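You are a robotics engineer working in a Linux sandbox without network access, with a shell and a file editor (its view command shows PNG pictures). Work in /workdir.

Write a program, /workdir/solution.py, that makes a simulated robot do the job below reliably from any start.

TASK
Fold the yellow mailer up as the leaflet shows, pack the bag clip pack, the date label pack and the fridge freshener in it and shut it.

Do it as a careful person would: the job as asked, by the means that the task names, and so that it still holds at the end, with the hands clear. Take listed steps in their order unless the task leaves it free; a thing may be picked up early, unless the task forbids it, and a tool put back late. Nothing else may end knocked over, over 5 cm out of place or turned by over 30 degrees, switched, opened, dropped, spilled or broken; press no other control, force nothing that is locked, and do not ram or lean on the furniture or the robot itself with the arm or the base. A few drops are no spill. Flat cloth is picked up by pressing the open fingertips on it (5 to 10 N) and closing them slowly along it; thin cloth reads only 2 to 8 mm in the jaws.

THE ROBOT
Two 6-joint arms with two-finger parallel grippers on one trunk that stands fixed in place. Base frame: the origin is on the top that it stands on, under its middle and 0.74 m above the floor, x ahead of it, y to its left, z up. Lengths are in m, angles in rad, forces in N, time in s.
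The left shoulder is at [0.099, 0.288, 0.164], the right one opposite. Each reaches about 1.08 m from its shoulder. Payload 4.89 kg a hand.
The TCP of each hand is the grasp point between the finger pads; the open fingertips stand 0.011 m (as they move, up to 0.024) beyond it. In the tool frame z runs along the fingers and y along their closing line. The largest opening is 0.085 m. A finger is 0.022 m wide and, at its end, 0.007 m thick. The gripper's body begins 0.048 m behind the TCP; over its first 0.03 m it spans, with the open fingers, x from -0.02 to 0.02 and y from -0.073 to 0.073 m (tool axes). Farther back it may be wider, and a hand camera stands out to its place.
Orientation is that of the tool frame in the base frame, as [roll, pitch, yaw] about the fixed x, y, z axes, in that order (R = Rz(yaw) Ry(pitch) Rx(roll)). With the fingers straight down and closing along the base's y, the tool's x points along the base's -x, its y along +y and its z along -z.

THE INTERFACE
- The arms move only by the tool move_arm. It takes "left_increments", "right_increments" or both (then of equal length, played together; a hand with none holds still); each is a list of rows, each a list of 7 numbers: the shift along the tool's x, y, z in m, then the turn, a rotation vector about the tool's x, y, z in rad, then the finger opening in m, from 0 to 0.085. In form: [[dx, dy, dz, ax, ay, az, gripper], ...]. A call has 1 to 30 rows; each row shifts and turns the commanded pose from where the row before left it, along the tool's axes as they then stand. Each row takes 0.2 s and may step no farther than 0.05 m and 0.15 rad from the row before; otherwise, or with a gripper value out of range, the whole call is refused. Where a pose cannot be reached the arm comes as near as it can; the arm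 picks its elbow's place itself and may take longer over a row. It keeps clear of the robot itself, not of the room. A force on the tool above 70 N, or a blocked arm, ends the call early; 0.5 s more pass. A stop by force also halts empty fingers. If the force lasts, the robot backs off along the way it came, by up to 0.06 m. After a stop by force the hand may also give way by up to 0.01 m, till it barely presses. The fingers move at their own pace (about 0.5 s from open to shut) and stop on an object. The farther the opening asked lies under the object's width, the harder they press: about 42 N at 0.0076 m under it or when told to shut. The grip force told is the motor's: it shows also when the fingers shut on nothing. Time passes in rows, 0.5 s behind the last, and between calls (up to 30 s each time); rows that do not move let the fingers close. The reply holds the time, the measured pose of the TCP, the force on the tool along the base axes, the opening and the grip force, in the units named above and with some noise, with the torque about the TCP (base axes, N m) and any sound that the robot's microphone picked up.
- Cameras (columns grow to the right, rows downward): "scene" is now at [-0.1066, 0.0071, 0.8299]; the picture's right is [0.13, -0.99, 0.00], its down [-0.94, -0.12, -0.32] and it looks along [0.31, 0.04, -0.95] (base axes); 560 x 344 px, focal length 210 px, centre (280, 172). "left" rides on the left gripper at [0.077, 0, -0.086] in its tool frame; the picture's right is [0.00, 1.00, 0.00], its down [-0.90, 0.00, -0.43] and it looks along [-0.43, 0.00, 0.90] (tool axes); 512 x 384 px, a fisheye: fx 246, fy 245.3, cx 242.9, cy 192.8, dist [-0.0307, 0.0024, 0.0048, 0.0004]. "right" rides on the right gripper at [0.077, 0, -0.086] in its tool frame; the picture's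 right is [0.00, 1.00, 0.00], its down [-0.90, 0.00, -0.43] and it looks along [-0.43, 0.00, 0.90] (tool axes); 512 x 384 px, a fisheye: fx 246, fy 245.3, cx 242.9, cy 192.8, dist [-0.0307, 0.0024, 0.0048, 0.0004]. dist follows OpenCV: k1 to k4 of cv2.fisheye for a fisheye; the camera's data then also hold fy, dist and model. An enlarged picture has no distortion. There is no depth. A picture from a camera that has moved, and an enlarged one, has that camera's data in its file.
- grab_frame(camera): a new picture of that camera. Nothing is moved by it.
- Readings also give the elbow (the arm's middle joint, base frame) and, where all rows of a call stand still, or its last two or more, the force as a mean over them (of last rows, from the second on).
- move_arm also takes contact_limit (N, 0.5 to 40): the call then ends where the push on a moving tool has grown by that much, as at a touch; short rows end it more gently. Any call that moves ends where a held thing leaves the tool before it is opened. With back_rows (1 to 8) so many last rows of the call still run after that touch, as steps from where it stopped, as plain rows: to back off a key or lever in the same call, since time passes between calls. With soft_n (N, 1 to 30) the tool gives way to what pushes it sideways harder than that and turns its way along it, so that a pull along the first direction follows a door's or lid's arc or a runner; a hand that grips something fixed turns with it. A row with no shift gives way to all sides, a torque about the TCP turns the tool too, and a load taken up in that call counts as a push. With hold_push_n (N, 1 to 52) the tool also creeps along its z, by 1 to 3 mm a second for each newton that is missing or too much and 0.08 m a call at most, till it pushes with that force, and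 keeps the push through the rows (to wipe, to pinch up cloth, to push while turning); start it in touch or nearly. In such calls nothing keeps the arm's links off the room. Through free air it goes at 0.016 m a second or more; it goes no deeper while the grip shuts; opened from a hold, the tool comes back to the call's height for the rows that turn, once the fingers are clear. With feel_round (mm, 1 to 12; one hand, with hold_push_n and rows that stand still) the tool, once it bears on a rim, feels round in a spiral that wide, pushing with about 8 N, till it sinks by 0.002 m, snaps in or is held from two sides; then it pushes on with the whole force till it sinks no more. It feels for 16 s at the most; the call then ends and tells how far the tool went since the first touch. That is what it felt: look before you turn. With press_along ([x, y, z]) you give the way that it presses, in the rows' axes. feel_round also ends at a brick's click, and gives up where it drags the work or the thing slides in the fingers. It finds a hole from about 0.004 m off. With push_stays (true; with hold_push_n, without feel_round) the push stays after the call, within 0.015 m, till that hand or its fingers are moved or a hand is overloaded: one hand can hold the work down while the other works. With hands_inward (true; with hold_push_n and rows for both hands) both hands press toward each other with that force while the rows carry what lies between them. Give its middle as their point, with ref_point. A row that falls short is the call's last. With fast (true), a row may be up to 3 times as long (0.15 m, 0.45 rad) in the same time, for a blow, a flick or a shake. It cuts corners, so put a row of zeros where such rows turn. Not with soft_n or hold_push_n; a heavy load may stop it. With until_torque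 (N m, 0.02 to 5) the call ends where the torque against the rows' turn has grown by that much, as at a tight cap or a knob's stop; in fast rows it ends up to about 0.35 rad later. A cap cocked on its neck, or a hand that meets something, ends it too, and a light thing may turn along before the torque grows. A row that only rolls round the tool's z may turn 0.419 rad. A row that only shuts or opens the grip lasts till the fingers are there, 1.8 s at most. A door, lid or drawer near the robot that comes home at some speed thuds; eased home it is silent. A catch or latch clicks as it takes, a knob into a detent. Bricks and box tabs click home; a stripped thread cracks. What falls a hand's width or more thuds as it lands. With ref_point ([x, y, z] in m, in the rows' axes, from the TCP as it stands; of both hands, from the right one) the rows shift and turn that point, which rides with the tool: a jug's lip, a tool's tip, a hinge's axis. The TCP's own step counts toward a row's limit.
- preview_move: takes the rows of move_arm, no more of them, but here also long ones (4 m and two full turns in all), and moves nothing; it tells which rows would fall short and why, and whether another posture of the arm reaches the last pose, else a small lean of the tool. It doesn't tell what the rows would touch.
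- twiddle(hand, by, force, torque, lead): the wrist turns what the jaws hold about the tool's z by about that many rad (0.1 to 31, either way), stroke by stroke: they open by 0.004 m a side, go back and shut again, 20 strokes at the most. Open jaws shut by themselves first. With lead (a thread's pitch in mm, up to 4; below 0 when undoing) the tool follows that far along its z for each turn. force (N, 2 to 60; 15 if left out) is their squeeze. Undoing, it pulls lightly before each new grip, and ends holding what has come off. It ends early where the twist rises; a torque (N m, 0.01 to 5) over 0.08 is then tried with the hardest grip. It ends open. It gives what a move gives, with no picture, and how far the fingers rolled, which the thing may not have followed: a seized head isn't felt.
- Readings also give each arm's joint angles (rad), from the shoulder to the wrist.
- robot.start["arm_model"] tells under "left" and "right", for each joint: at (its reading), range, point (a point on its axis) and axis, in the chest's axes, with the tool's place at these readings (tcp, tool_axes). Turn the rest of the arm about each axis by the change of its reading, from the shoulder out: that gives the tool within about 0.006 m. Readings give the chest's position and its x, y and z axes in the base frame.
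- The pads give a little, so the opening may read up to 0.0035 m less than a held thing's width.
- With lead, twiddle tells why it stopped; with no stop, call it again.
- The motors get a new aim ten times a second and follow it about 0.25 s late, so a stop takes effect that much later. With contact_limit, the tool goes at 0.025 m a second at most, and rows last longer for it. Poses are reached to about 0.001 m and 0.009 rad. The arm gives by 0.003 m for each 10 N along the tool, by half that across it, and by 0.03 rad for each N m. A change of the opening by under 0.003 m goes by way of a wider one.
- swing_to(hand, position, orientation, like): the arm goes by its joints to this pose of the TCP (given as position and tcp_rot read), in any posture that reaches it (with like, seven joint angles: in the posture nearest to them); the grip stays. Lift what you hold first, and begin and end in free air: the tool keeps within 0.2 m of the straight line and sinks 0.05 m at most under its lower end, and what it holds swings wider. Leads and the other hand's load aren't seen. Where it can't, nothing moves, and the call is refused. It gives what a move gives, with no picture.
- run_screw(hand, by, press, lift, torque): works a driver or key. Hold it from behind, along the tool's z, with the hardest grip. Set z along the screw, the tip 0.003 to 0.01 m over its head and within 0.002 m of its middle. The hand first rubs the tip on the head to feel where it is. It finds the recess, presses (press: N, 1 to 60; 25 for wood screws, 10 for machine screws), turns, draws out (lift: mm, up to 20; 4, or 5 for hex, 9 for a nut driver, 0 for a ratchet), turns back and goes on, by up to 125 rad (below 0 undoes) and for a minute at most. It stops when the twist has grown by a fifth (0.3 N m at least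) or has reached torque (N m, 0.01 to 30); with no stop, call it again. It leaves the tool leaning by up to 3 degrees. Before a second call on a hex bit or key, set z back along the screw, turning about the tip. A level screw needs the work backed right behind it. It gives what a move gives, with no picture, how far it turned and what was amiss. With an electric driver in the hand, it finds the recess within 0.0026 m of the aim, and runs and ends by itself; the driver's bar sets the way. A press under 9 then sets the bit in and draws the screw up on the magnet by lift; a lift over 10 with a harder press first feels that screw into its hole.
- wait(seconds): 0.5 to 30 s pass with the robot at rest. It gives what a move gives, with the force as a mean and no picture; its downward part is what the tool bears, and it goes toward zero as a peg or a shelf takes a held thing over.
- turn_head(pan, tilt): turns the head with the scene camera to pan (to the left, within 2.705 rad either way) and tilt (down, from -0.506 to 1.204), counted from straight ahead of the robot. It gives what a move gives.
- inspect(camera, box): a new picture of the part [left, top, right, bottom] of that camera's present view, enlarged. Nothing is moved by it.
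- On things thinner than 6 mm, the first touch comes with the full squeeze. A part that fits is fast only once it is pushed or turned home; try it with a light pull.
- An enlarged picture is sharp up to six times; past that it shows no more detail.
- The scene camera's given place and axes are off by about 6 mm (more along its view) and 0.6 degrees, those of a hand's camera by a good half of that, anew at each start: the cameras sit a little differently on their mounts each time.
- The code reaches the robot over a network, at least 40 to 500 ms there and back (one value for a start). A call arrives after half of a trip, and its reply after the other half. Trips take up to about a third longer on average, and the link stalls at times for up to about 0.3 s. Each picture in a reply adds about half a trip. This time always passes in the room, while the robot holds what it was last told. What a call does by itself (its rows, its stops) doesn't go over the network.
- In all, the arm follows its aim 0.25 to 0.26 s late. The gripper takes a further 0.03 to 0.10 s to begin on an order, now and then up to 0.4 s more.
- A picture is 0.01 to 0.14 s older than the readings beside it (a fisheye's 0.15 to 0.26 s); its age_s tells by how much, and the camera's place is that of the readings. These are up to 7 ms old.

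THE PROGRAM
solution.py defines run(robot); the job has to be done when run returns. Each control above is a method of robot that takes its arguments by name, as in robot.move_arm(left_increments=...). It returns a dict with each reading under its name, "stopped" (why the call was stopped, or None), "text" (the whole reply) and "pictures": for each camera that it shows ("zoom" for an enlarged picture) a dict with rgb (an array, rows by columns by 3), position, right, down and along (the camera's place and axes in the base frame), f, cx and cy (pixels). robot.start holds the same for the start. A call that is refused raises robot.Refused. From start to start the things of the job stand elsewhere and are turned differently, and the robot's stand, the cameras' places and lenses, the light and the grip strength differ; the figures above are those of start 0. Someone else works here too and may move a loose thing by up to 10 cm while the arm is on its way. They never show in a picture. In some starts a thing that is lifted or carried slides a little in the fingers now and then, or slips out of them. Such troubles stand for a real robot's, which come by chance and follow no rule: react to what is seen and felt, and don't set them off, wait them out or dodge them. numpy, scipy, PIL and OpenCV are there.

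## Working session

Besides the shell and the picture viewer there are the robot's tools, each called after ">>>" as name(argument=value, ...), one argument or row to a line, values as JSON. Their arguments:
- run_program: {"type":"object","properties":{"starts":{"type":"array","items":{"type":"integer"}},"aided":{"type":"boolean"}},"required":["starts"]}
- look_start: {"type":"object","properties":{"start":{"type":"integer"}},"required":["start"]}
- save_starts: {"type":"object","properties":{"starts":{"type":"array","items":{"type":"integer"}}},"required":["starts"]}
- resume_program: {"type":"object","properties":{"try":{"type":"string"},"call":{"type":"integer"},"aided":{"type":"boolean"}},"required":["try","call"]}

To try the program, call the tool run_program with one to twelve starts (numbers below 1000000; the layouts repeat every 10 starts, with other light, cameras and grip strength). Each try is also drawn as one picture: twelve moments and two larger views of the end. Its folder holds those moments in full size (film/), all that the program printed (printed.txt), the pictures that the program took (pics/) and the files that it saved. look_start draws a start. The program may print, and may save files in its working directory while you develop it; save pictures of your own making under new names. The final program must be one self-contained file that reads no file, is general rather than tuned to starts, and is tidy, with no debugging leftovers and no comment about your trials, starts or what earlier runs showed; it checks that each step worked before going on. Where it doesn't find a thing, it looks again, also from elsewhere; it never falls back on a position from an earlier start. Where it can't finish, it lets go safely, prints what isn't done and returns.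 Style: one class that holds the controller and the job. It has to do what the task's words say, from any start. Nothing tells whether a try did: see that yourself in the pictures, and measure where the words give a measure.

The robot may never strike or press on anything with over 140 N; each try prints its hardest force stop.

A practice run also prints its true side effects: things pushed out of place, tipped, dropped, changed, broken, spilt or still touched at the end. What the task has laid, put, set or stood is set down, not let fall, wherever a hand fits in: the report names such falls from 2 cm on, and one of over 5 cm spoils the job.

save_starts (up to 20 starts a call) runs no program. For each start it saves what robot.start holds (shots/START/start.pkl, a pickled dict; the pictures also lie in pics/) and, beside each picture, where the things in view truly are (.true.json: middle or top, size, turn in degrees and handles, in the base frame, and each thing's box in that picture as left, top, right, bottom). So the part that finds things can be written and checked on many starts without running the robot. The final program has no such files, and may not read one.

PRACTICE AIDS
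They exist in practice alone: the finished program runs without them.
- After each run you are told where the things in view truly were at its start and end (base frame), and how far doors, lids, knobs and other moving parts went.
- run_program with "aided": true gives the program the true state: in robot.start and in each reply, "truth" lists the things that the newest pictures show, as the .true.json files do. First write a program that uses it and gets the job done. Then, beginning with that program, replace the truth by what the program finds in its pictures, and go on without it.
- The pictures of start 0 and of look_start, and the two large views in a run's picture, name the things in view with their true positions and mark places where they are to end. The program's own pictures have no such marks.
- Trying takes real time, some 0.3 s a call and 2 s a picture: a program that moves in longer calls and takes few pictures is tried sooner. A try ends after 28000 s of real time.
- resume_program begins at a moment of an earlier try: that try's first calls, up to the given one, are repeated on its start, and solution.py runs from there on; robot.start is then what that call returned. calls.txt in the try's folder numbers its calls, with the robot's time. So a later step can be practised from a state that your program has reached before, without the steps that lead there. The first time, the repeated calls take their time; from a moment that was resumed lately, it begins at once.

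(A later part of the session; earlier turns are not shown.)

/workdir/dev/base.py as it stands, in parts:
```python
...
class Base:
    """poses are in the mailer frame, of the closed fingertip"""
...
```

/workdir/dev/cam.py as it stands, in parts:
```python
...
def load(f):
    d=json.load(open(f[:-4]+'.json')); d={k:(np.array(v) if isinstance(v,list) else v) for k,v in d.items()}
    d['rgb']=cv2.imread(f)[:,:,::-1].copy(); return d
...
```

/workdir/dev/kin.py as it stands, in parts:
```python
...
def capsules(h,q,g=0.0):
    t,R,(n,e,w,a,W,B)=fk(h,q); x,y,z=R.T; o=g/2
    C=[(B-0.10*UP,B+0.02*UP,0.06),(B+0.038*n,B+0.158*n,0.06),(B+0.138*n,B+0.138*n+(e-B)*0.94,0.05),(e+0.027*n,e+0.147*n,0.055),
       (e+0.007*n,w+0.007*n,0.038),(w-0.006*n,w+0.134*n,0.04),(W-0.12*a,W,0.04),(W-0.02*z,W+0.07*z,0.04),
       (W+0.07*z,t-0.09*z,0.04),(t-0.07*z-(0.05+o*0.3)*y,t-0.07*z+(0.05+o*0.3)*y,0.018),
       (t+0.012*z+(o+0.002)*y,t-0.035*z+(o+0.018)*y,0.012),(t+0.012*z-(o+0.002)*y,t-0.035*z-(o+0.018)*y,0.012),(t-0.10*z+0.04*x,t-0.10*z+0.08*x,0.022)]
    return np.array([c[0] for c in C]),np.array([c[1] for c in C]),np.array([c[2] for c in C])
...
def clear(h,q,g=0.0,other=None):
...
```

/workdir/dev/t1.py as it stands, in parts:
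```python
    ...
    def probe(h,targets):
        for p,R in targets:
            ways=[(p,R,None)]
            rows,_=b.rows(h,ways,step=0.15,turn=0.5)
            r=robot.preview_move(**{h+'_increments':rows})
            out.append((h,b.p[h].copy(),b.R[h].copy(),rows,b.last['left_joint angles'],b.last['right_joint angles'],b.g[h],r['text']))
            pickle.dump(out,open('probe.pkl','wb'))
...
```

```bash
cd /workdir && ls -la . dev runs | head -100 && cat dev/base.py
```

```text
.:
total 44
drwxr-xr-x  7 agent agent 4096 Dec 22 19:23 .
drwxr-xr-x 22 root  root  4096 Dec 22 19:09 ..
drwxr-xr-x  2 agent agent 4096 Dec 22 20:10 dev
drwxr-xr-x  2 agent agent 4096 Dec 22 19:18 pics
drwxr-xr-x 20 agent agent 4096 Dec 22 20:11 runs
drwxr-xr-x 12 agent agent 4096 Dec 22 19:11 shots
-rw-r--r--  1 agent agent 6448 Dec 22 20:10 solution.py
drwxr-xr-x  3 agent agent 4096 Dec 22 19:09 start0

dev:
total 36
drwxr-xr-x 2 agent agent 4096 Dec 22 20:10 .
drwxr-xr-x 7 agent agent 4096 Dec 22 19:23 ..
-rw-r--r-- 1 agent agent 5139 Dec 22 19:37 base.py
-rw-r--r-- 1 agent agent 1021 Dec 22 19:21 cam.py
-rw-r--r-- 1 agent agent 3396 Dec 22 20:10 kin.py
-rw-r--r-- 1 agent agent   88 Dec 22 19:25 last.sh
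-rw-r--r-- 1 agent agent  727 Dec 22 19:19 mont.py
-rw-r--r-- 1 agent agent 1309 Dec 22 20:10 t1.py

runs:
total 80
drwxr-xr-x 20 agent agent 4096 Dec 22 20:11 .
drwxr-xr-x  7 agent agent 4096 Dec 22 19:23 ..
drwxr-xr-x  3 agent agent 4096 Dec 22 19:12 002_start1
drwxr-xr-x  4 agent agent 4096 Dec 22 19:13 003_start0
drwxr-xr-x  4 agent agent 4096 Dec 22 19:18 004_start0
drwxr-xr-x  4 agent agent 4096 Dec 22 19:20 005_start0
drwxr-xr-x  4 agent agent 4096 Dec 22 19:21 006_start5
drwxr-xr-x  4 agent agent 4096 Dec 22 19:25 007_start5
drwxr-xr-x  4 agent agent 4096 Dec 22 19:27 008_start5
drwxr-xr-x  4 agent agent 4096 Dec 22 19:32 009_start5
drwxr-xr-x  4 agent agent 4096 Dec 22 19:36 010_start5
drwxr-xr-x  4 agent agent 4096 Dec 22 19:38 011_start5
drwxr-xr-x  4 agent agent 4096 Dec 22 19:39 012_start5
drwxr-xr-x  4 agent agent 4096 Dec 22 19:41 013_start5
drwxr-xr-x  4 agent agent 4096 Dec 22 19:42 014_start5
drwxr-xr-x  4 agent agent 4096 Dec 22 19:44 015_start5
drwxr-xr-x  4 agent agent 4096 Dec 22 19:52 016_start5
drwxr-xr-x  4 agent agent 4096 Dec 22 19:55 017_start5
drwxr-xr-x  4 agent agent 4096 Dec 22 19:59 018_start5
drwxr-xr-x  4 agent agent 4096 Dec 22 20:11 019_start2
import numpy as np, cv2, json, pickle
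from scipy.spatial.transform import Rotation as Rot
np.set_printoptions(precision=4, suppress=True, linewidth=200)
LOG=open('log.txt','w')
def log(*a):
    print(*a,file=LOG,flush=True)
def unit(v):
    v=np.asarray(v,float); return v/np.linalg.norm(v)
def frame(z,y):
    z=unit(z); y=np.asarray(y,float); y=unit(y-z*(y@z)); return np.column_stack([np.cross(y,z),y,z])
def frame_zx(z,x):
    z=unit(z); x=np.asarray(x,float); x=unit(x-z*(x@z)); return np.column_stack([x,np.cross(z,x),z])
def Rz(a): return Rot.from_euler('z',a).as_matrix()
rad=np.radians
TIP=0.0243
class Base:
    """poses are in the mailer frame, of the closed fingertip"""
    def __init__(s,robot):
        s.r=robot; s.last=robot.start; s.p={}; s.R={}; s.g={}; s.c=np.zeros(3); s.M=np.eye(3); s.T={}
        for h in ('left','right'):
            s.sync(h); w=s.last[h+'_gripper_width']; s.g[h]=min(0.085,w) if w>0.004 else 0.0
    def resume(s,run):
        S=pickle.load(open('/workdir/runs/%s/state.pkl'%run,'rb')); k=min(S,key=lambda t:abs(t-s.last['clock']))
        log('resumed',k,s.last['clock']); s.p,s.R,s.g,s.c,s.M=S[k]
    def save(s):
        import copy
        s.S=getattr(s,'S',{}); s.S[s.last['clock']]=copy.deepcopy((s.p,s.R,s.g,s.c,s.M)); pickle.dump(s.S,open('state.pkl','wb'))
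    def meas(s,h):
        R=Rot.from_euler('xyz',s.last[h+'_tcp_rot']).as_matrix()
        return np.array(s.last[h+'_position'])+TIP*R[:,2],R
    def sync(s,h):
        s.p[h],s.R[h]=s.meas(h)
    def loc(s,h):
        return s.M.T@(s.meas(h)[0]-s.c)
    def cmd(s,h):
        return s.M.T@(s.p[h]-s.c)
    def setframe(s,c,yaw):
        s.c=np.array([c[0],c[1],0.]); s.M=Rz(yaw)
    def rows(s,h,ways,step=0.04,turn=0.14):
        p,R,g=s.p[h],s.R[h],s.g[h]; out=[]
        for w in ways:
            w=list(w)+[None]*(3-len(w))
            p1=p if w[0] is None else s.c+s.M@np.asarray(w[0],float); R1=R if w[1] is None else s.M@w[1]; g1=g if w[2] is None else w[2]
            rv=Rot.from_matrix(R.T@R1).as_rotvec()
            n=max(1,int(np.ceil(max(np.linalg.norm(p1-p)/step,np.linalg.norm(rv)/turn)-1e-9)))
            d=(p1-p)/n
            for i in range(n):
                Rn=R@Rot.from_rotvec(rv/n).as_matrix()
                out.append([*(R.T@(d-TIP*(Rn[:,2]-R[:,2]))),*(rv/n),g1]); R=Rn
            p,R,g=p1,R1,g1
        return [[float(x) for x in r] for r in out],(p,R,g)
    def go(s,h,*ways,step=0.04,turn=0.14,**k):
        rows,end=s.rows(h,ways,step,turn)
        if 'press' in k: k['press_along']=[float(x) for x in s.R[h].T@s.M@unit(k.pop('press'))]
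        for i in range(0,len(rows),30):
            s.last=s.r.move_arm(**{h+'_increments':rows[i:i+30]},**k)
            if s.last['stopped'] or 'out of reach' in s.last['text']: break
        s.p[h],s.R[h],s.g[h]=end
        s.report(h)
        if s.last['stopped'] or 'out of reach' in s.last['text'] or 'hold_push_n' in k or 'soft_n' in k: s.sync(h)
        s.save()
        return s.last
    def both(s,wl,wr,step=0.04,turn=0.14,**k):
        a,ea=s.rows('left',wl,step,turn); b,eb=s.rows('right',wr,step,turn)
        n=max(len(a),len(b)); a+=[[0.]*6+[ea[2]]]*(n-len(a)); b+=[[0.]*6+[eb[2]]]*(n-len(b))
        for i in range(0,n,30):
            s.last=s.r.move_arm(left_increments=a[i:i+30],right_increments=b[i:i+30],**k)
            if s.last['stopped'] or 'out of reach' in s.last['text']: break
        for h,e in (('left',ea),('right',eb)):
            s.p[h],s.R[h],s.g[h]=e; s.report(h)
            if s.last['stopped'] or 'out of reach' in s.last['text']: s.sync(h)
        s.save()
    def report(s,h):
        p,R=s.meas(h)
        extra=[l for l in s.last['text'].split('\n') if not l.startswith(('left_','right_','clock','chest','head','left joints','right joints','truth','stops so far'))]
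        log('%.1f'%s.last['clock'],h[0],np.round(s.loc(h)*1000,1),'err',np.round(s.M.T@(p-s.p[h])*1000,1),'%.3f'%Rot.from_matrix(R.T@s.R[h]).magnitude(),'F',np.round(s.M.T@s.last[h+'_wrist_force'],1),'w',s.last[h+'_gripper_width'],*extra)
    def truth(s,*cams,tag=''):
        T={}
        for c in cams or ('scene',):
            r=s.r.grab_frame(camera=c)
            for t in r.get('truth',[]): T[t['name']]=t
        s.T.update(T); o=[]
        for n,t in sorted(T.items()):
            if 'now' in t and abs(t['now'])<0.6: continue
            if 'now' in t: o.append('%s=%.0f'%(''.join(w[0] for w in n.split()[2:]) if n!='yellow mailer lid' else 'lid',t['now']))
            elif n=='yellow mailer': o.append('M%s/%s/t%s'%(np.round(s.M.T@(np.array(t['centre'])-s.c)*1000),t['yaw'],t['tilt']))
        log('TRUTH',tag,*o); return T
    def camlook(s,cam,target,xhint):
        a=unit(np.asarray(target)-np.asarray(cam))
        R=frame_zx(a,xhint)@frame_zx([-0.43,0,0.903],[1,0,0]).T
        return np.asarray(cam)-R@np.array([0.077,0,-0.086-TIP]),R
def tilt(az,deg,xaz):
    """tool leaning deg from vertical with the hand toward azimuth az, camera side toward azimuth xaz"""
    a=rad(az); R=frame_zx((0,0,-1),(np.cos(rad(xaz)),np.sin(rad(xaz)),0))
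    return Rot.from_rotvec(rad(deg)*np.array([-np.sin(a),np.cos(a),0])).as_matrix()@R
```

```bash
cd /workdir && cat dev/kin.py && cat dev/cam.py && cat dev/t1.py && cat dev/last.sh dev/mont.py
```

```text
import numpy as np
UP=np.array([0.,0.,1.])
A2,A3,D4,D5,D6=0.425,0.392,0.134,0.100,0.242
BASE=np.array([0.06,-0.42,0.164])
LO=np.array([-2.967,-1.658,0.035,-1.152,-2.967,-3.054]); HI=np.array([2.967,1.955,2.862,4.765,2.967,3.054])
MIR=np.array([1.,-1.,1.])
def cross(a,b):
    return np.array([a[1]*b[2]-a[2]*b[1],a[2]*b[0]-a[0]*b[2],a[0]*b[1]-a[1]*b[0]])
def ik(h,tcp,R):
    m=MIR if h=='left' else 1.0
    z,x=R[:,2]*m,R[:,0]*m
    W=tcp*m-D6*z-BASE
    d=np.hypot(W[0],W[1])
    if d<=D4+1e-3: return None
    q1=np.arctan2(W[1],W[0])-np.arcsin(D4/d); q1=(q1+np.pi)%(2*np.pi)-np.pi
    u=np.array([np.cos(q1),np.sin(q1),0]); n=np.array([-u[1],u[0],0])
    a=cross(z,n); a/=np.linalg.norm(a)+1e-12
    P=W-D5*a; r,hh=P@u,P[2]
    c=(r*r+hh*hh-A2*A2-A3*A3)/(2*A2*A3)
    if abs(c)>=1: return None
    q3=np.arccos(c); q2=np.arctan2(r,hh)-np.arctan2(A3*np.sin(q3),A2+A3*c)
    q4=(q2+q3+np.pi/2-np.arctan2(a@u,a[2])-LO[3]+0.18)%(2*np.pi)+LO[3]-0.18
    return np.array([q1,q2,q3,q4,np.arccos(np.clip(z@n,-1,1)),np.arctan2(-x@cross(z,a),-x@a)])
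def fk(h,q):
    m=MIR if h=='left' else 1.0
    u=np.array([np.cos(q[0]),np.sin(q[0]),0]); n=np.array([-u[1],u[0],0])
    lean=lambda t: np.sin(t)*u+np.cos(t)*UP
    e=BASE+A2*lean(q[1]); w=e+A3*lean(q[1]+q[2]); a=lean(q[1]+q[2]-q[3]+np.pi/2)
    z=np.sin(q[4])*cross(n,a)+np.cos(q[4])*n
    x=-np.cos(q[5])*a-np.sin(q[5])*cross(z,a)
    W=w+D4*n+D5*a
    z,x=z*m,x*m
    return (W*m+D6*z),np.column_stack([x,cross(z,x),z]),(n*m,e*m,w*m,a*m,W*m,BASE*m)
NAMES='column shoulder upper elbow fore w1 w2 w3 body knuck fing1 fing2 cam'.split()
def capsules(h,q,g=0.0):
    t,R,(n,e,w,a,W,B)=fk(h,q); x,y,z=R.T; o=g/2
    C=[(B-0.10*UP,B+0.02*UP,0.06),(B+0.038*n,B+0.158*n,0.06),(B+0.138*n,B+0.138*n+(e-B)*0.94,0.05),(e+0.027*n,e+0.147*n,0.055),
       (e+0.007*n,w+0.007*n,0.038),(w-0.006*n,w+0.134*n,0.04),(W-0.12*a,W,0.04),(W-0.02*z,W+0.07*z,0.04),
       (W+0.07*z,t-0.09*z,0.04),(t-0.07*z-(0.05+o*0.3)*y,t-0.07*z+(0.05+o*0.3)*y,0.018),
       (t+0.012*z+(o+0.002)*y,t-0.035*z+(o+0.018)*y,0.012),(t+0.012*z-(o+0.002)*y,t-0.035*z-(o+0.018)*y,0.012),(t-0.10*z+0.04*x,t-0.10*z+0.08*x,0.022)]
    return np.array([c[0] for c in C]),np.array([c[1] for c in C]),np.array([c[2] for c in C])
def gaps(A,B):
    p,d1=A[0][:,None],(A[1]-A[0])[:,None]; q,d2=B[0][None],(B[1]-B[0])[None]
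    r=p-q; a=(d1*d1).sum(-1)+1e-12; e=(d2*d2).sum(-1)+1e-12; b=(d1*d2).sum(-1); c=(d1*r).sum(-1); f=(d2*r).sum(-1)
    s=np.clip((b*f-c*e)/np.maximum(a*e-b*b,1e-12),0,1); t=np.clip((b*s+f)/e,0,1); s=np.clip((b*t-c)/a,0,1)
    return np.linalg.norm(r+d1*s[...,None]-d2*t[...,None],axis=-1)-A[2][:,None]-B[2][None]
MAST=(np.array([[0,0,0.05],[-0.09,0,0.11],[0.0,0,0.12]]),np.array([[0,0,0.06],[0.045,0,0.11],[-0.13,0,0.8]]),np.array([0.05,0.028,0.024]))
SELF=np.array([[ (j>=5 and i<=2) or (j>=8 and i in (3,4)) or (j==4 and i<=1) for j in range(13)] for i in range(13)])
def clear(h,q,g=0.0,other=None):
    C=capsules(h,q,g); out={}
    G=np.where(SELF,gaps(C,C),9); i,j=np.unravel_index(G.argmin(),G.shape); out['self']=(G.min(),NAMES[i]+'-'+NAMES[j])
    G=gaps(C,MAST); i,j=np.unravel_index(G.argmin(),G.shape); out['mast']=(G.min(),NAMES[i]+'-%d'%j)
    if other is not None:
        G=gaps(C,other); i,j=np.unravel_index(G.argmin(),G.shape); out['other']=(G.min(),NAMES[i]+'-'+NAMES[j])
    l=np.minimum(q-LO,HI-q); out['lim']=(l.min(),'j%d'%(l.argmin()+1))
    return out
import numpy as np,cv2,json
def load(f):
    d=json.load(open(f[:-4]+'.json')); d={k:(np.array(v) if isinstance(v,list) else v) for k,v in d.items()}
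    d['rgb']=cv2.imread(f)[:,:,::-1].copy(); return d
def project(pic,P):
    q=(np.asarray(P,float)-pic['position'])@np.column_stack([pic['right'],pic['down'],pic['along']])
    if 'dist' in pic:
        r=np.hypot(q[...,0],q[...,1])+1e-12; t=np.arctan2(r,q[...,2]); k=pic['dist']
        s=t*(1+k[0]*t**2+k[1]*t**4+k[2]*t**6+k[3]*t**8)/r
        return np.stack([pic['cx']+pic['f']*s*q[...,0],pic['cy']+pic['fy']*s*q[...,1]],-1)
    z=np.maximum(q[...,2],1e-6)
    return np.stack([pic['cx']+pic['f']*q[...,0]/z,pic['cy']+pic['f']*q[...,1]/z],-1)
def rect(pic,c,yaw,xr,yr,res,z=0.003):
    X,Y=np.meshgrid(np.arange(xr[0],xr[1],res),np.arange(yr[1],yr[0],-res))
    P=np.stack([c[0]+X*np.cos(yaw)-Y*np.sin(yaw),c[1]+X*np.sin(yaw)+Y*np.cos(yaw),X*0+z],-1)
    uv=project(pic,P).astype(np.float32)-0.5
    return cv2.remap(pic['rgb'],uv[...,0],uv[...,1],cv2.INTER_CUBIC)
def run(robot):
    b=Base(robot)
    rng=np.random.default_rng(0); out=[]
    def probe(h,targets):
        for p,R in targets:
            ways=[(p,R,None)]
            rows,_=b.rows(h,ways,step=0.15,turn=0.5)
            r=robot.preview_move(**{h+'_increments':rows})
            out.append((h,b.p[h].copy(),b.R[h].copy(),rows,b.last['left_joint angles'],b.last['right_joint angles'],b.g[h],r['text']))
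            pickle.dump(out,open('probe.pkl','wb'))
    b.both([((0.5,0.55,0.35),tilt(0,0,180),0.0)],[((0.3,-0.15,0.15),tilt(0,0,180),0.0)])
    T=[]
    for i in range(45):
        a=rng.uniform(-0.5,2.2); d=rng.uniform(0.1,0.22)
        T.append(((0.06+d*np.cos(a),-0.42+d*np.sin(a),rng.uniform(0,0.1)),tilt(rng.uniform(0,360),rng.uniform(0,35),rng.uniform(90,270))))
    for i in range(40):
        T.append(((rng.uniform(-0.05,0.15),rng.uniform(-0.1,0.05),rng.uniform(0,0.3)),tilt(rng.uniform(120,240),rng.uniform(0,50),rng.uniform(90,270))))
    probe('right',T)
    b.both([((0.26,0.06,0.06),tilt(90,10,90),0.0)],[((0.3,-0.15,0.1),tilt(0,0,200),0.0)])
    T=[((0.26+rng.uniform(-0.07,0.07),rng.uniform(0.0,0.08),rng.uniform(0.03,0.2)),tilt(rng.uniform(0,360),rng.uniform(0,30),rng.uniform(130,290))) for i in range(30)]
    probe('right',T)
    log(out[0][-1]); log(out[50][-1]); log(out[-1][-1])
d=$(ls -d /workdir/runs/*/ | tail -1); echo $d; tail -${1:-60} $d/log.txt | cut -c1-330
import sys,cv2,numpy as np
def mont(files,out,cols=3,scale=1.0):
    ims=[]
    for f in files:
        im=cv2.imread(f); im=cv2.resize(im,None,fx=scale,fy=scale,interpolation=cv2.INTER_CUBIC if scale>1 else cv2.INTER_AREA)
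        cv2.putText(im,f.split('/')[-1][:-4],(3,14),cv2.FONT_HERSHEY_SIMPLEX,0.5,(0,0,255),1); ims.append(im)
    H=max(i.shape[0] for i in ims); W=max(i.shape[1] for i in ims); cols=min(cols,len(ims))
    o=np.zeros((H*((len(ims)+cols-1)//cols),W*cols,3),np.uint8)
    for k,im in enumerate(ims): o[(k//cols)*H:(k//cols)*H+im.shape[0],(k%cols)*W:(k%cols)*W+im.shape[1]]=im
    cv2.imwrite(out,o)
if __name__=='__main__':
    mont(sys.argv[3:],'/workdir/pics/a.png',int(sys.argv[1]),float(sys.argv[2]))
```

View /workdir/start0/pics/000_scene.png

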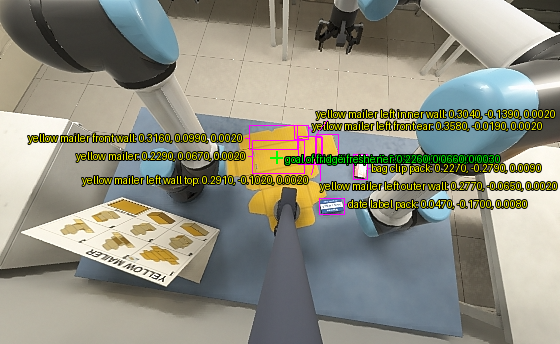

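```bash
cd /workdir && ls pics shots/5 shots/5/pics runs/017_start5 runs/017_start5/film && python3 -c "
import json
d=json.load(open('shots/5/pics/000_scene.true.json'))
for t in (d if isinstance(d,list) else d['things']): print(t)
"; cat runs/017_start5/printed.txt | head; python3 - <<'E'
import pickle,sys,re
sys.path.insert(0,'/workdir/dev')
import numpy as np, kin
from scipy.spatial.transform import Rotation as Rot
P=pickle.load(open('/workdir/runs/019_start2/probe.pkl','rb'))
import collections
print(collections.Counter(re.sub(r'[-0-9.]+','#',p[-1])[:150] for p in P))
E
```

```text
pics:
a.png
all.png
s0.png

runs/017_start5:
calls.txt
film
film.png
log.txt
pics
printed.txt
solution.py
state.pkl

runs/017_start5/film:
00_50s.png
01_57s.png
02_62s.png
03_69s.png
04_75s.png
05_83s.png
06_91s.png
07_102s.png
08_108s.png
09_114s.png
10_121s.png
11_127s.png

shots/5:
pics
start.pkl

shots/5/pics:
000_left.json
000_left.png
000_left.true.json
000_right.json
000_right.png
000_right.true.json
000_scene.json
000_scene.png
000_scene.true.json
{'name': 'yellow mailer', 'centre': [0.193, -0.019, 0.002], 'size': [0.206, 0.113, 0.003], 'yaw': -72.0, 'tilt': 0, 'foot_top_z': [0.0, 0.003], 'box': [227, 161, 282, 209]}
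{'name': 'bag clip pack', 'centre': [0.088, 0.272, 0.009], 'size': [0.1, 0.045, 0.018], 'yaw': -177.0, 'tilt': 0, 'foot_top_z': [0.0, 0.018], 'box': [187, 218, 201, 248]}
{'name': 'yellow mailer inside', 'top': [0.197, -0.018, 0.003], 'size': [0.162, 0.086], 'yaw': -72.0}
{'name': 'date label pack', 'centre': [0.251, 0.233, 0.008], 'size': [0.085, 0.05, 0.016], 'yaw': -133.0, 'tilt': 0, 'foot_top_z': [0.0, 0.016], 'box': [179, 182, 204, 201]}
{'name': 'fridge freshener', 'centre': [0.109, -0.266, 0.009], 'size': [0.075, 0.045, 0.017], 'yaw': -61.0, 'tilt': 0, 'foot_top_z': [0.0, 0.017], 'box': [306, 171, 326, 192]}
{'name': 'yellow mailer right lid wing', 'centre': [0.405, -0.077, 0.002], 'handles': [[0.423, -0.101, 0.002]], 'moves': 'turns', 'axis': [-0.95, -0.3, 0.0], 'pivot': [0.395, -0.051, 0.002], 'now': 0.0, 'shut_open': [90.0, 0.0], 'box': [242, 131, 259, 149]}
{'name': 'yellow mailer tuck flap', 'centre': [0.453, 0.063, 0.002], 'handles': [[0.477, 0.071, 0.002]], 'moves': 'turns', 'axis': [0.3, -0.95, 0.0], 'pivot': [0.421, 0.053, 0.002], 'now': -0.0, 'shut_open': [90.0, 0.0], 'box': [201, 126, 239, 155]}
{'name': 'yellow mailer lid', 'centre': [0.369, 0.037, 0.002], 'moves': 'turns', 'axis': [0.3, -0.95, 0.0], 'pivot': [0.317, 0.02, 0.002], 'now': -0.0, 'shut_open': [90.0, 0.0], 'box': [206, 134, 254, 174]}
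{'name': 'yellow mailer right back ear', 'centre': [0.318, -0.111, 0.002], 'handles': [[0.321, -0.13, 0.002]], 'moves': 'turns', 'axis': [-0.95, -0.3, 0.0], 'pivot': [0.313, -0.086, 0.002], 'now': 0.0, 'shut_open': [90.0, 0.0], 'box': [256, 146, 274, 160]}
{'name': 'yellow mailer back wall', 'centre': [0.282, 0.009, 0.002], 'moves': 'turns', 'axis': [0.3, -0.95, 0.0], 'pivot': [0.247, -0.002, 0.002], 'now': -0.0, 'shut_open': [90.0, 0.0], 'box': [218, 149, 265, 187]}
{'name': 'yellow mailer left lid wing', 'centre': [0.333, 0.15, 0.002], 'handles': [[0.334, 0.181, 0.002]], 'moves': 'turns', 'axis': [0.95, 0.3, 0.0], 'pivot': [0.34, 0.124, 0.002], 'now': 0.0, 'shut_open': [90.0, 0.0], 'box': [197, 157, 219, 176]}
{'name': 'yellow mailer right wall top', 'centre': [0.248, -0.19, 0.002], 'moves': 'turns', 'axis': [-0.95, -0.3, 0.0], 'pivot': [0.247, -0.187, 0.002], 'now': 0.0, 'shut_open': [90.0, 0.0], 'box': [280, 151, 296, 169]}
{'name': 'yellow mailer right outer wall', 'centre': [0.236, -0.152, 0.002], 'moves': 'turns', 'axis': [-0.95, -0.3, 0.0], 'pivot': [0.225, -0.117, 0.002], 'now': -0.0, 'shut_open': [90.0, 0.0], 'box': [266, 151, 295, 179]}
{'name': 'yellow mailer right inner wall', 'centre': [0.26, -0.228, 0.002], 'handles': [[0.268, -0.255, 0.002]], 'moves': 'turns', 'axis': [-0.95, -0.3, 0.0], 'pivot': [0.249, -0.194, 0.002], 'now': 0.0, 'shut_open': [90.0, 0.0], 'box': [281, 143, 308, 168]}
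{'name': 'mailer leaflet', 'centre': [0.427, -0.448, 0.133], 'size': [0.42, 0.193, 0.265], 'yaw': -101.0, 'tilt': 0, 'foot_top_z': [0.0, 0.265], 'box': [278, 57, 334, 135]}
{'name': 'yellow mailer left back ear', 'centre': [0.243, 0.128, 0.002], 'handles': [[0.233, 0.145, 0.002]], 'moves': 'turns', 'axis': [0.95, 0.3, 0.0], 'pivot': [0.252, 0.105, 0.002], 'now': 0.0, 'shut_open': [90.0, 0.0], 'box': [210, 176, 226, 194]}
Counter({"right hand would fall short: row # (row #: the arm would meet the robot's body; short by # m and # rad; no clear posture reaches the last pose from he": 41, 'every row is in reach': 39, "right hand would fall short: row #, # (row #: the arm would meet the robot's body; short by # m and # rad; no clear posture reaches the last pose from": 15, 'right hand would fall short: row # (row #: the arm would meet the other arm; short by # m and # rad; no clear posture reaches the last pose from here;': 14, "right hand would fall short: row # (row #: the arm would meet the robot's body; short by # m and # rad; another posture of the arm reaches the last po": 2, "right hand would fall short: row #, #, # (row #: the arm would meet the robot's body; short by # m and # rad; no clear posture reaches the last pose f": 1, "right hand would fall short: row #, # (row #: the arm would meet the robot's body; short by # m and # rad; another posture of the arm reaches the last": 1, 'right hand would fall short: row # (row #: joint # at its end (# is at the shoulder); short by # m and # rad; another posture of the arm reaches the l': 1, 'right hand would fall short: row # (row #: the arm would meet the other arm; short by # m and # rad; no clear posture reaches the last pose from here)': 1})
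```

```bash
cd /workdir && cat > dev/ana1.py <<'E'
import pickle,sys,re
sys.path.insert(0,'/workdir/dev')
import numpy as np, kin
from scipy.spatial.transform import Rotation as Rot
np.set_printoptions(precision=3,suppress=True,linewidth=200)
P=pickle.load(open('/workdir/runs/019_start2/probe.pkl','rb'))
TIP=0.0243
OUT=[]
for k,(h,p,R,rows,ql,qr,g,text) in enumerate(P):
    t=p-TIP*R[:,2]; poses=[(t,R)]
    for r in rows:
        t=t+R@np.array(r[:3]); R=R@Rot.from_rotvec(r[3:6]).as_matrix(); poses.append((t,R))
    oth=kin.capsules('left',np.delete(np.array(ql),2),0)
    m=re.search(r'\(row (\d+): ([^;]*); short by ([0-9.]+) m(?: and ([0-9.]+) rad)?',text)
    def at(u):
        i=min(int(u),len(rows)-1); f=u-i
        return poses[i][0]+f*(poses[i+1][0]-poses[i][0]),poses[i][1]@Rot.from_rotvec(f*np.array(rows[i][3:6])).as_matrix()
    if m:
        i=int(m[1]); d=float(m[3]); L=np.linalg.norm(rows[i-1][:3]); u=i-min(1,d/L)
        t,R=at(u); q=kin.ik(h,t,R)
        c=kin.clear(h,q,g,oth) if q is not None else None
        OUT.append((k,m[2],t,R,q,ql))
        print(k,m[2][-14:],t,{a:(round(b[0],3),b[1]) for a,b in c.items() if b[0]<0.06} if c else None)
    elif 'every' in text:
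        best={}
        for u in np.linspace(0,len(rows),30):
            t,R=at(u); q=kin.ik(h,t,R)
            if q is None: continue
            OUT.append((k,'ok',t,R,q,ql))
            for a,b in kin.clear(h,q,g,oth).items():
                if a not in best or b[0]<best[a][0]: best[a]=b
        print(k,'OK',t,{a:(round(b[0],3),b[1]) for a,b in best.items() if b[0]<0.04})
    else: print(k,text)
pickle.dump(OUT,open('dev/probe_pts.pkl','wb'))
E
python3 dev/ana1.py | sed 's/np.float64//g'
```

```text
0 e robot's body [ 0.154 -0.266  0.056] {'self': ((0.021), 'shoulder-cam')}
1 e robot's body [ 0.168 -0.241  0.088] {'self': ((0.024), 'shoulder-knuck')}
2 e robot's body [ 0.093 -0.276  0.111] {'self': ((0.022), 'shoulder-cam')}
3 OK [ 0.21  -0.367  0.025] {'self': ((0.028), 'shoulder-cam')}
4 e robot's body [ 0.152 -0.269  0.129] {'self': ((0.02), 'shoulder-cam')}
5 e robot's body [ 0.186 -0.223  0.099] {'self': ((0.013), 'shoulder-cam')}
6 OK [ 0.197 -0.264  0.116] {}
7 e robot's body [ 0.192 -0.241  0.106] {'self': ((0.018), 'shoulder-cam')}
8 e robot's body [ 0.254 -0.453  0.102] {'self': ((0.036), 'upper-w2')}
9 e robot's body [ 0.217 -0.294  0.107] {'self': ((0.019), 'shoulder-cam')}
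10 e robot's body [ 0.227 -0.255  0.101] {'self': ((0.022), 'shoulder-cam')}
11 OK [ 0.28  -0.406  0.059] {}
12 e robot's body [ 0.228 -0.262  0.086] {'self': ((0.035), 'upper-w2')}
13 e robot's body [ 0.105 -0.23   0.129] {'self': ((0.018), 'shoulder-cam')}
14 e robot's body [ 0.216 -0.308  0.097] {'self': ((0.014), 'shoulder-cam')}
15 e robot's body [ 0.168 -0.186  0.113] {'self': ((0.017), 'shoulder-cam')}
16 OK [ 0.279 -0.448  0.112] {}
17 e robot's body [ 0.094 -0.197  0.078] {'self': ((0.031), 'shoulder-cam')}
18 OK [ 0.244 -0.49   0.083] {}
19 e robot's body [ 0.089 -0.247  0.118] {'self': ((0.027), 'shoulder-knuck')}
20 e robot's body [ 0.228 -0.291  0.138] {'self': ((0.017), 'shoulder-cam')}
21 e robot's body [ 0.09  -0.255  0.071] {'self': ((0.021), 'shoulder-cam')}
22 OK [ 0.031 -0.248  0.05 ] {}
23 e robot's body [ 0.159 -0.218  0.132] {'self': ((0.025), 'shoulder-cam')}
24 e robot's body [ 0.245 -0.285  0.05 ] {'self': ((0.039), 'column-w1')}
25 e robot's body [ 0.249 -0.299  0.112] {'self': ((0.019), 'shoulder-cam')}
26 e robot's body [ 0.118 -0.255  0.134] {'self': ((0.018), 'shoulder-cam')}
27 OK [ 0.207 -0.258  0.102] {}
28 e robot's body [ 0.115 -0.225  0.099] {'self': ((0.027), 'shoulder-knuck')}
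29 e robot's body [ 0.124 -0.203  0.122] {'self': ((0.02), 'shoulder-cam')}
30 e robot's body [ 0.173 -0.222  0.111] {'self': ((0.014), 'shoulder-cam')}
31 e robot's body [ 0.248 -0.276  0.1  ] {'self': ((0.022), 'shoulder-cam')}
32 e robot's body [ 0.183 -0.274  0.139] {'self': ((0.017), 'shoulder-cam')}
33 e robot's body [ 0.004 -0.255  0.066] {'self': ((0.028), 'shoulder-knuck')}
34 OK [ 0.151 -0.267  0.119] {'self': ((0.036), 'shoulder-cam')}
35 e robot's body [ 0.249 -0.299  0.096] {'self': ((0.018), 'shoulder-cam')}
36 e robot's body [ 0.166 -0.213  0.145] {'self': ((0.029), 'shoulder-knuck')}
37 e robot's body [ 0.236 -0.291  0.145] {'self': ((0.018), 'shoulder-cam')}
38 e robot's body [ 0.153 -0.242  0.119] {'self': ((0.017), 'shoulder-cam')}
39 e robot's body [ 0.259 -0.322  0.104] {'self': ((0.023), 'shoulder-knuck')}
40 e robot's body [ 0.277 -0.32   0.129] {'self': ((0.021), 'shoulder-cam')}
41 e robot's body [ 0.162 -0.209  0.06 ] {'self': ((0.03), 'shoulder-cam')}
42  the shoulder) [-0.031 -0.247  0.079] {'lim': ((-0.013), 'j6')}
43 OK [ 0.086 -0.218  0.101] {}
44 e robot's body [ 0.202 -0.339  0.082] {'self': ((0.02), 'shoulder-knuck')}
45 e robot's body [ 0.125 -0.01   0.083] {'mast': ((-0.038), 'knuck-1')}
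46 OK [ 0.113 -0.045  0.316] {}
47 OK [ 0.127 -0.031  0.283] {}
48 e robot's body [ 0.067 -0.081  0.141] {'mast': ((-0.013), 'w3-2')}
49 e robot's body [ 0.065 -0.041  0.074] {'mast': ((-0.008), 'knuck-2')}
50 OK [ 0.119 -0.017  0.033] {'mast': ((-0.02), 'knuck-1')}
51 OK [0.053 0.023 0.323] {'mast': ((0.007), 'cam-2')}
52 OK [ 0.09  -0.024  0.196] {'mast': ((-0.028), 'w2-2')}
53 e robot's body [ 0.103 -0.046  0.183] {'mast': ((-0.017), 'cam-2')}
54 e robot's body [ 0.102 -0.063  0.085] {'mast': ((-0.007), 'cam-2')}
55 OK [ 0.137 -0.067  0.178] {}
56 OK [ 0.108 -0.017  0.091] {'mast': ((0.013), 'fing1-1')}
57 OK [0.09  0.001 0.207] {'mast': ((-0.013), 'cam-2')}
58 e robot's body [0.073 0.018 0.275] {'mast': ((-0.024), 'cam-2')}
59 OK [-0.027 -0.058  0.238] {'mast': ((-0.002), 'cam-2')}
60 OK [ 0.113 -0.011  0.167] {'mast': ((0.039), 'knuck-2')}
61 e robot's body [ 0.067 -0.067  0.311] {'mast': ((-0.02), 'cam-2')}
62 e robot's body [ 0.068 -0.027  0.207] {'mast': ((-0.023), 'cam-2')}
63 e robot's body [ 0.134 -0.073  0.084] {'mast': ((-0.028), 'cam-1')}
64 e robot's body [ 0.142 -0.009  0.144] {'mast': ((-0.018), 'w3-2')}
65 OK [0.107 0.001 0.226] {'mast': ((0.01), 'cam-2')}
66 OK [ 0.095 -0.086  0.152] {}
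67 OK [-0.034 -0.104  0.121] {}
68 e robot's body [ 0.026 -0.043  0.282] {'mast': ((-0.021), 'knuck-2')}
69 OK [0.138 0.016 0.254] {'mast': ((0.026), 'cam-2')}
70 e robot's body [ 0.061 -0.064  0.25 ] {'mast': ((-0.024), 'w3-2')}
71 e robot's body [ 0.095 -0.002  0.066] {'mast': ((-0.021), 'body-1')}
72 OK [ 0.079 -0.013  0.242] {'mast': ((-0.016), 'w3-2')}
73 e robot's body [ 0.087 -0.038  0.21 ] {'mast': ((-0.023), 'w2-2')}
74 e robot's body [0.062 0.018 0.17 ] {'mast': ((-0.015), 'knuck-2')}
75 e robot's body [0.109 0.007 0.219] {'mast': ((-0.02), 'cam-2')}
76 e robot's body [ 0.193 -0.093  0.109] {'self': ((0.031), 'upper-w2')}
77 e robot's body [ 0.007 -0.015  0.255] {'mast': ((-0.024), 'body-2')}
78 e robot's body [0.081 0.004 0.1  ] {'mast': ((-0.022), 'w2-2')}
79 e robot's body [ 0.075 -0.041  0.237] {'mast': ((-0.02), 'cam-2')}
80 e robot's body [ 0.083 -0.044  0.178] {'mast': ((-0.023), 'w3-2')}
81 e robot's body [ 0.082 -0.055  0.206] {'mast': ((-0.017), 'cam-2')}
82 e robot's body [ 0.084 -0.025  0.201] {'mast': ((-0.021), 'w3-2')}
83 e robot's body [ 0.102 -0.034  0.08 ] {'self': ((0.056), 'upper-w2'), 'mast': ((-0.009), 'cam-2')}
84 e robot's body [-0.01  -0.056  0.086] {'mast': ((-0.009), 'fing1-0')}
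85  the other arm [0.277 0.008 0.184] {'other': ((0.013), 'body-w3')}
86  the other arm [0.266 0.005 0.135] {'other': ((-0.023), 'knuck-body')}
87 OK [ 0.211 -0.007  0.127] {'other': ((0.023), 'knuck-body')}
88 OK [0.292 0.029 0.222] {'other': ((0.005), 'fing1-body')}
89 OK [0.209 0.016 0.128] {'other': ((0.012), 'body-body')}
90 OK [0.304 0.02  0.139] {'other': ((-0.002), 'knuck-body')}
91  the other arm [0.241 0.032 0.147] {'other': ((-0.034), 'knuck-body')}
92  the other arm [ 0.256 -0.034  0.149] {'other': ((-0.009), 'knuck-body')}
93  the other arm [0.287 0.029 0.158] {'other': ((-0.013), 'cam-body')}
94  the other arm [ 0.238 -0.036  0.138] {'other': ((-0.005), 'knuck-body')}
95  the other arm [0.252 0.005 0.097] {'other': ((-0.034), 'knuck-body')}
96 OK [0.313 0.028 0.118] {'other': ((-0.021), 'knuck-body')}
97 OK [0.204 0.039 0.178] {'other': ((-0.019), 'knuck-body')}
98 OK [0.191 0.028 0.209] {'other': ((0.031), 'fing1-body')}
99  the other arm [ 0.294 -0.025  0.155] {'other': ((-0.01), 'knuck-body')}
100 OK [0.186 0.051 0.168] {'other': ((-0.0), 'fing2-knuck')}
101  the other arm [ 0.24  -0.014  0.079] {'other': ((-0.004), 'knuck-body')}
102 OK [0.2   0.04  0.159] {'other': ((-0.005), 'knuck-body')}
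103  the other arm [0.234 0.003 0.156] {'other': ((0.009), 'body-body')}
104  the other arm [ 0.293 -0.034  0.155] {'other': ((0.002), 'w3-w3')}
105  the other arm [ 0.255 -0.003  0.082] {'other': ((-0.006), 'body-body')}
106  the other arm [0.265 0.028 0.093] {'other': ((-0.042), 'knuck-body')}
107  the other arm [0.295 0.016 0.196] {'other': ((-0.003), 'knuck-w3')}
108 OK [0.224 0.032 0.136] {'other': ((-0.014), 'knuck-body')}
109 OK [0.313 0.071 0.067] {'other': ((-0.041), 'body-knuck')}
110 OK [0.324 0.006 0.187] {'other': ((0.005), 'knuck-body')}
111 OK [0.233 0.025 0.101] {'other': ((-0.02), 'knuck-knuck')}
112 OK [0.331 0.004 0.064] {'other': ((-0.005), 'cam-body')}
113  the other arm [ 0.283 -0.022  0.116] {'other': ((-0.018), 'knuck-body')}
114 OK [ 0.218 -0.001  0.177] {'other': ((0.032), 'knuck-body')}
```

```bash
cd /workdir
cat > dev/t1.py <<'E'
import time
def run(robot):
    b=Base(robot); t0=time.time()
    for i in range(5):
        for sg in (1,-1):
            robot.move_arm(left_increments=[[0,0,-0.002*sg,0,0,0,0.085]]*8)
    t1=time.time()
    r=robot.grab_frame(camera='left')
    print(t0%10000,t1-t0,time.time()-t1,r['clock'])
E
cat dev/base.py dev/t1.py > solution.py
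```

```text
(no output)
```

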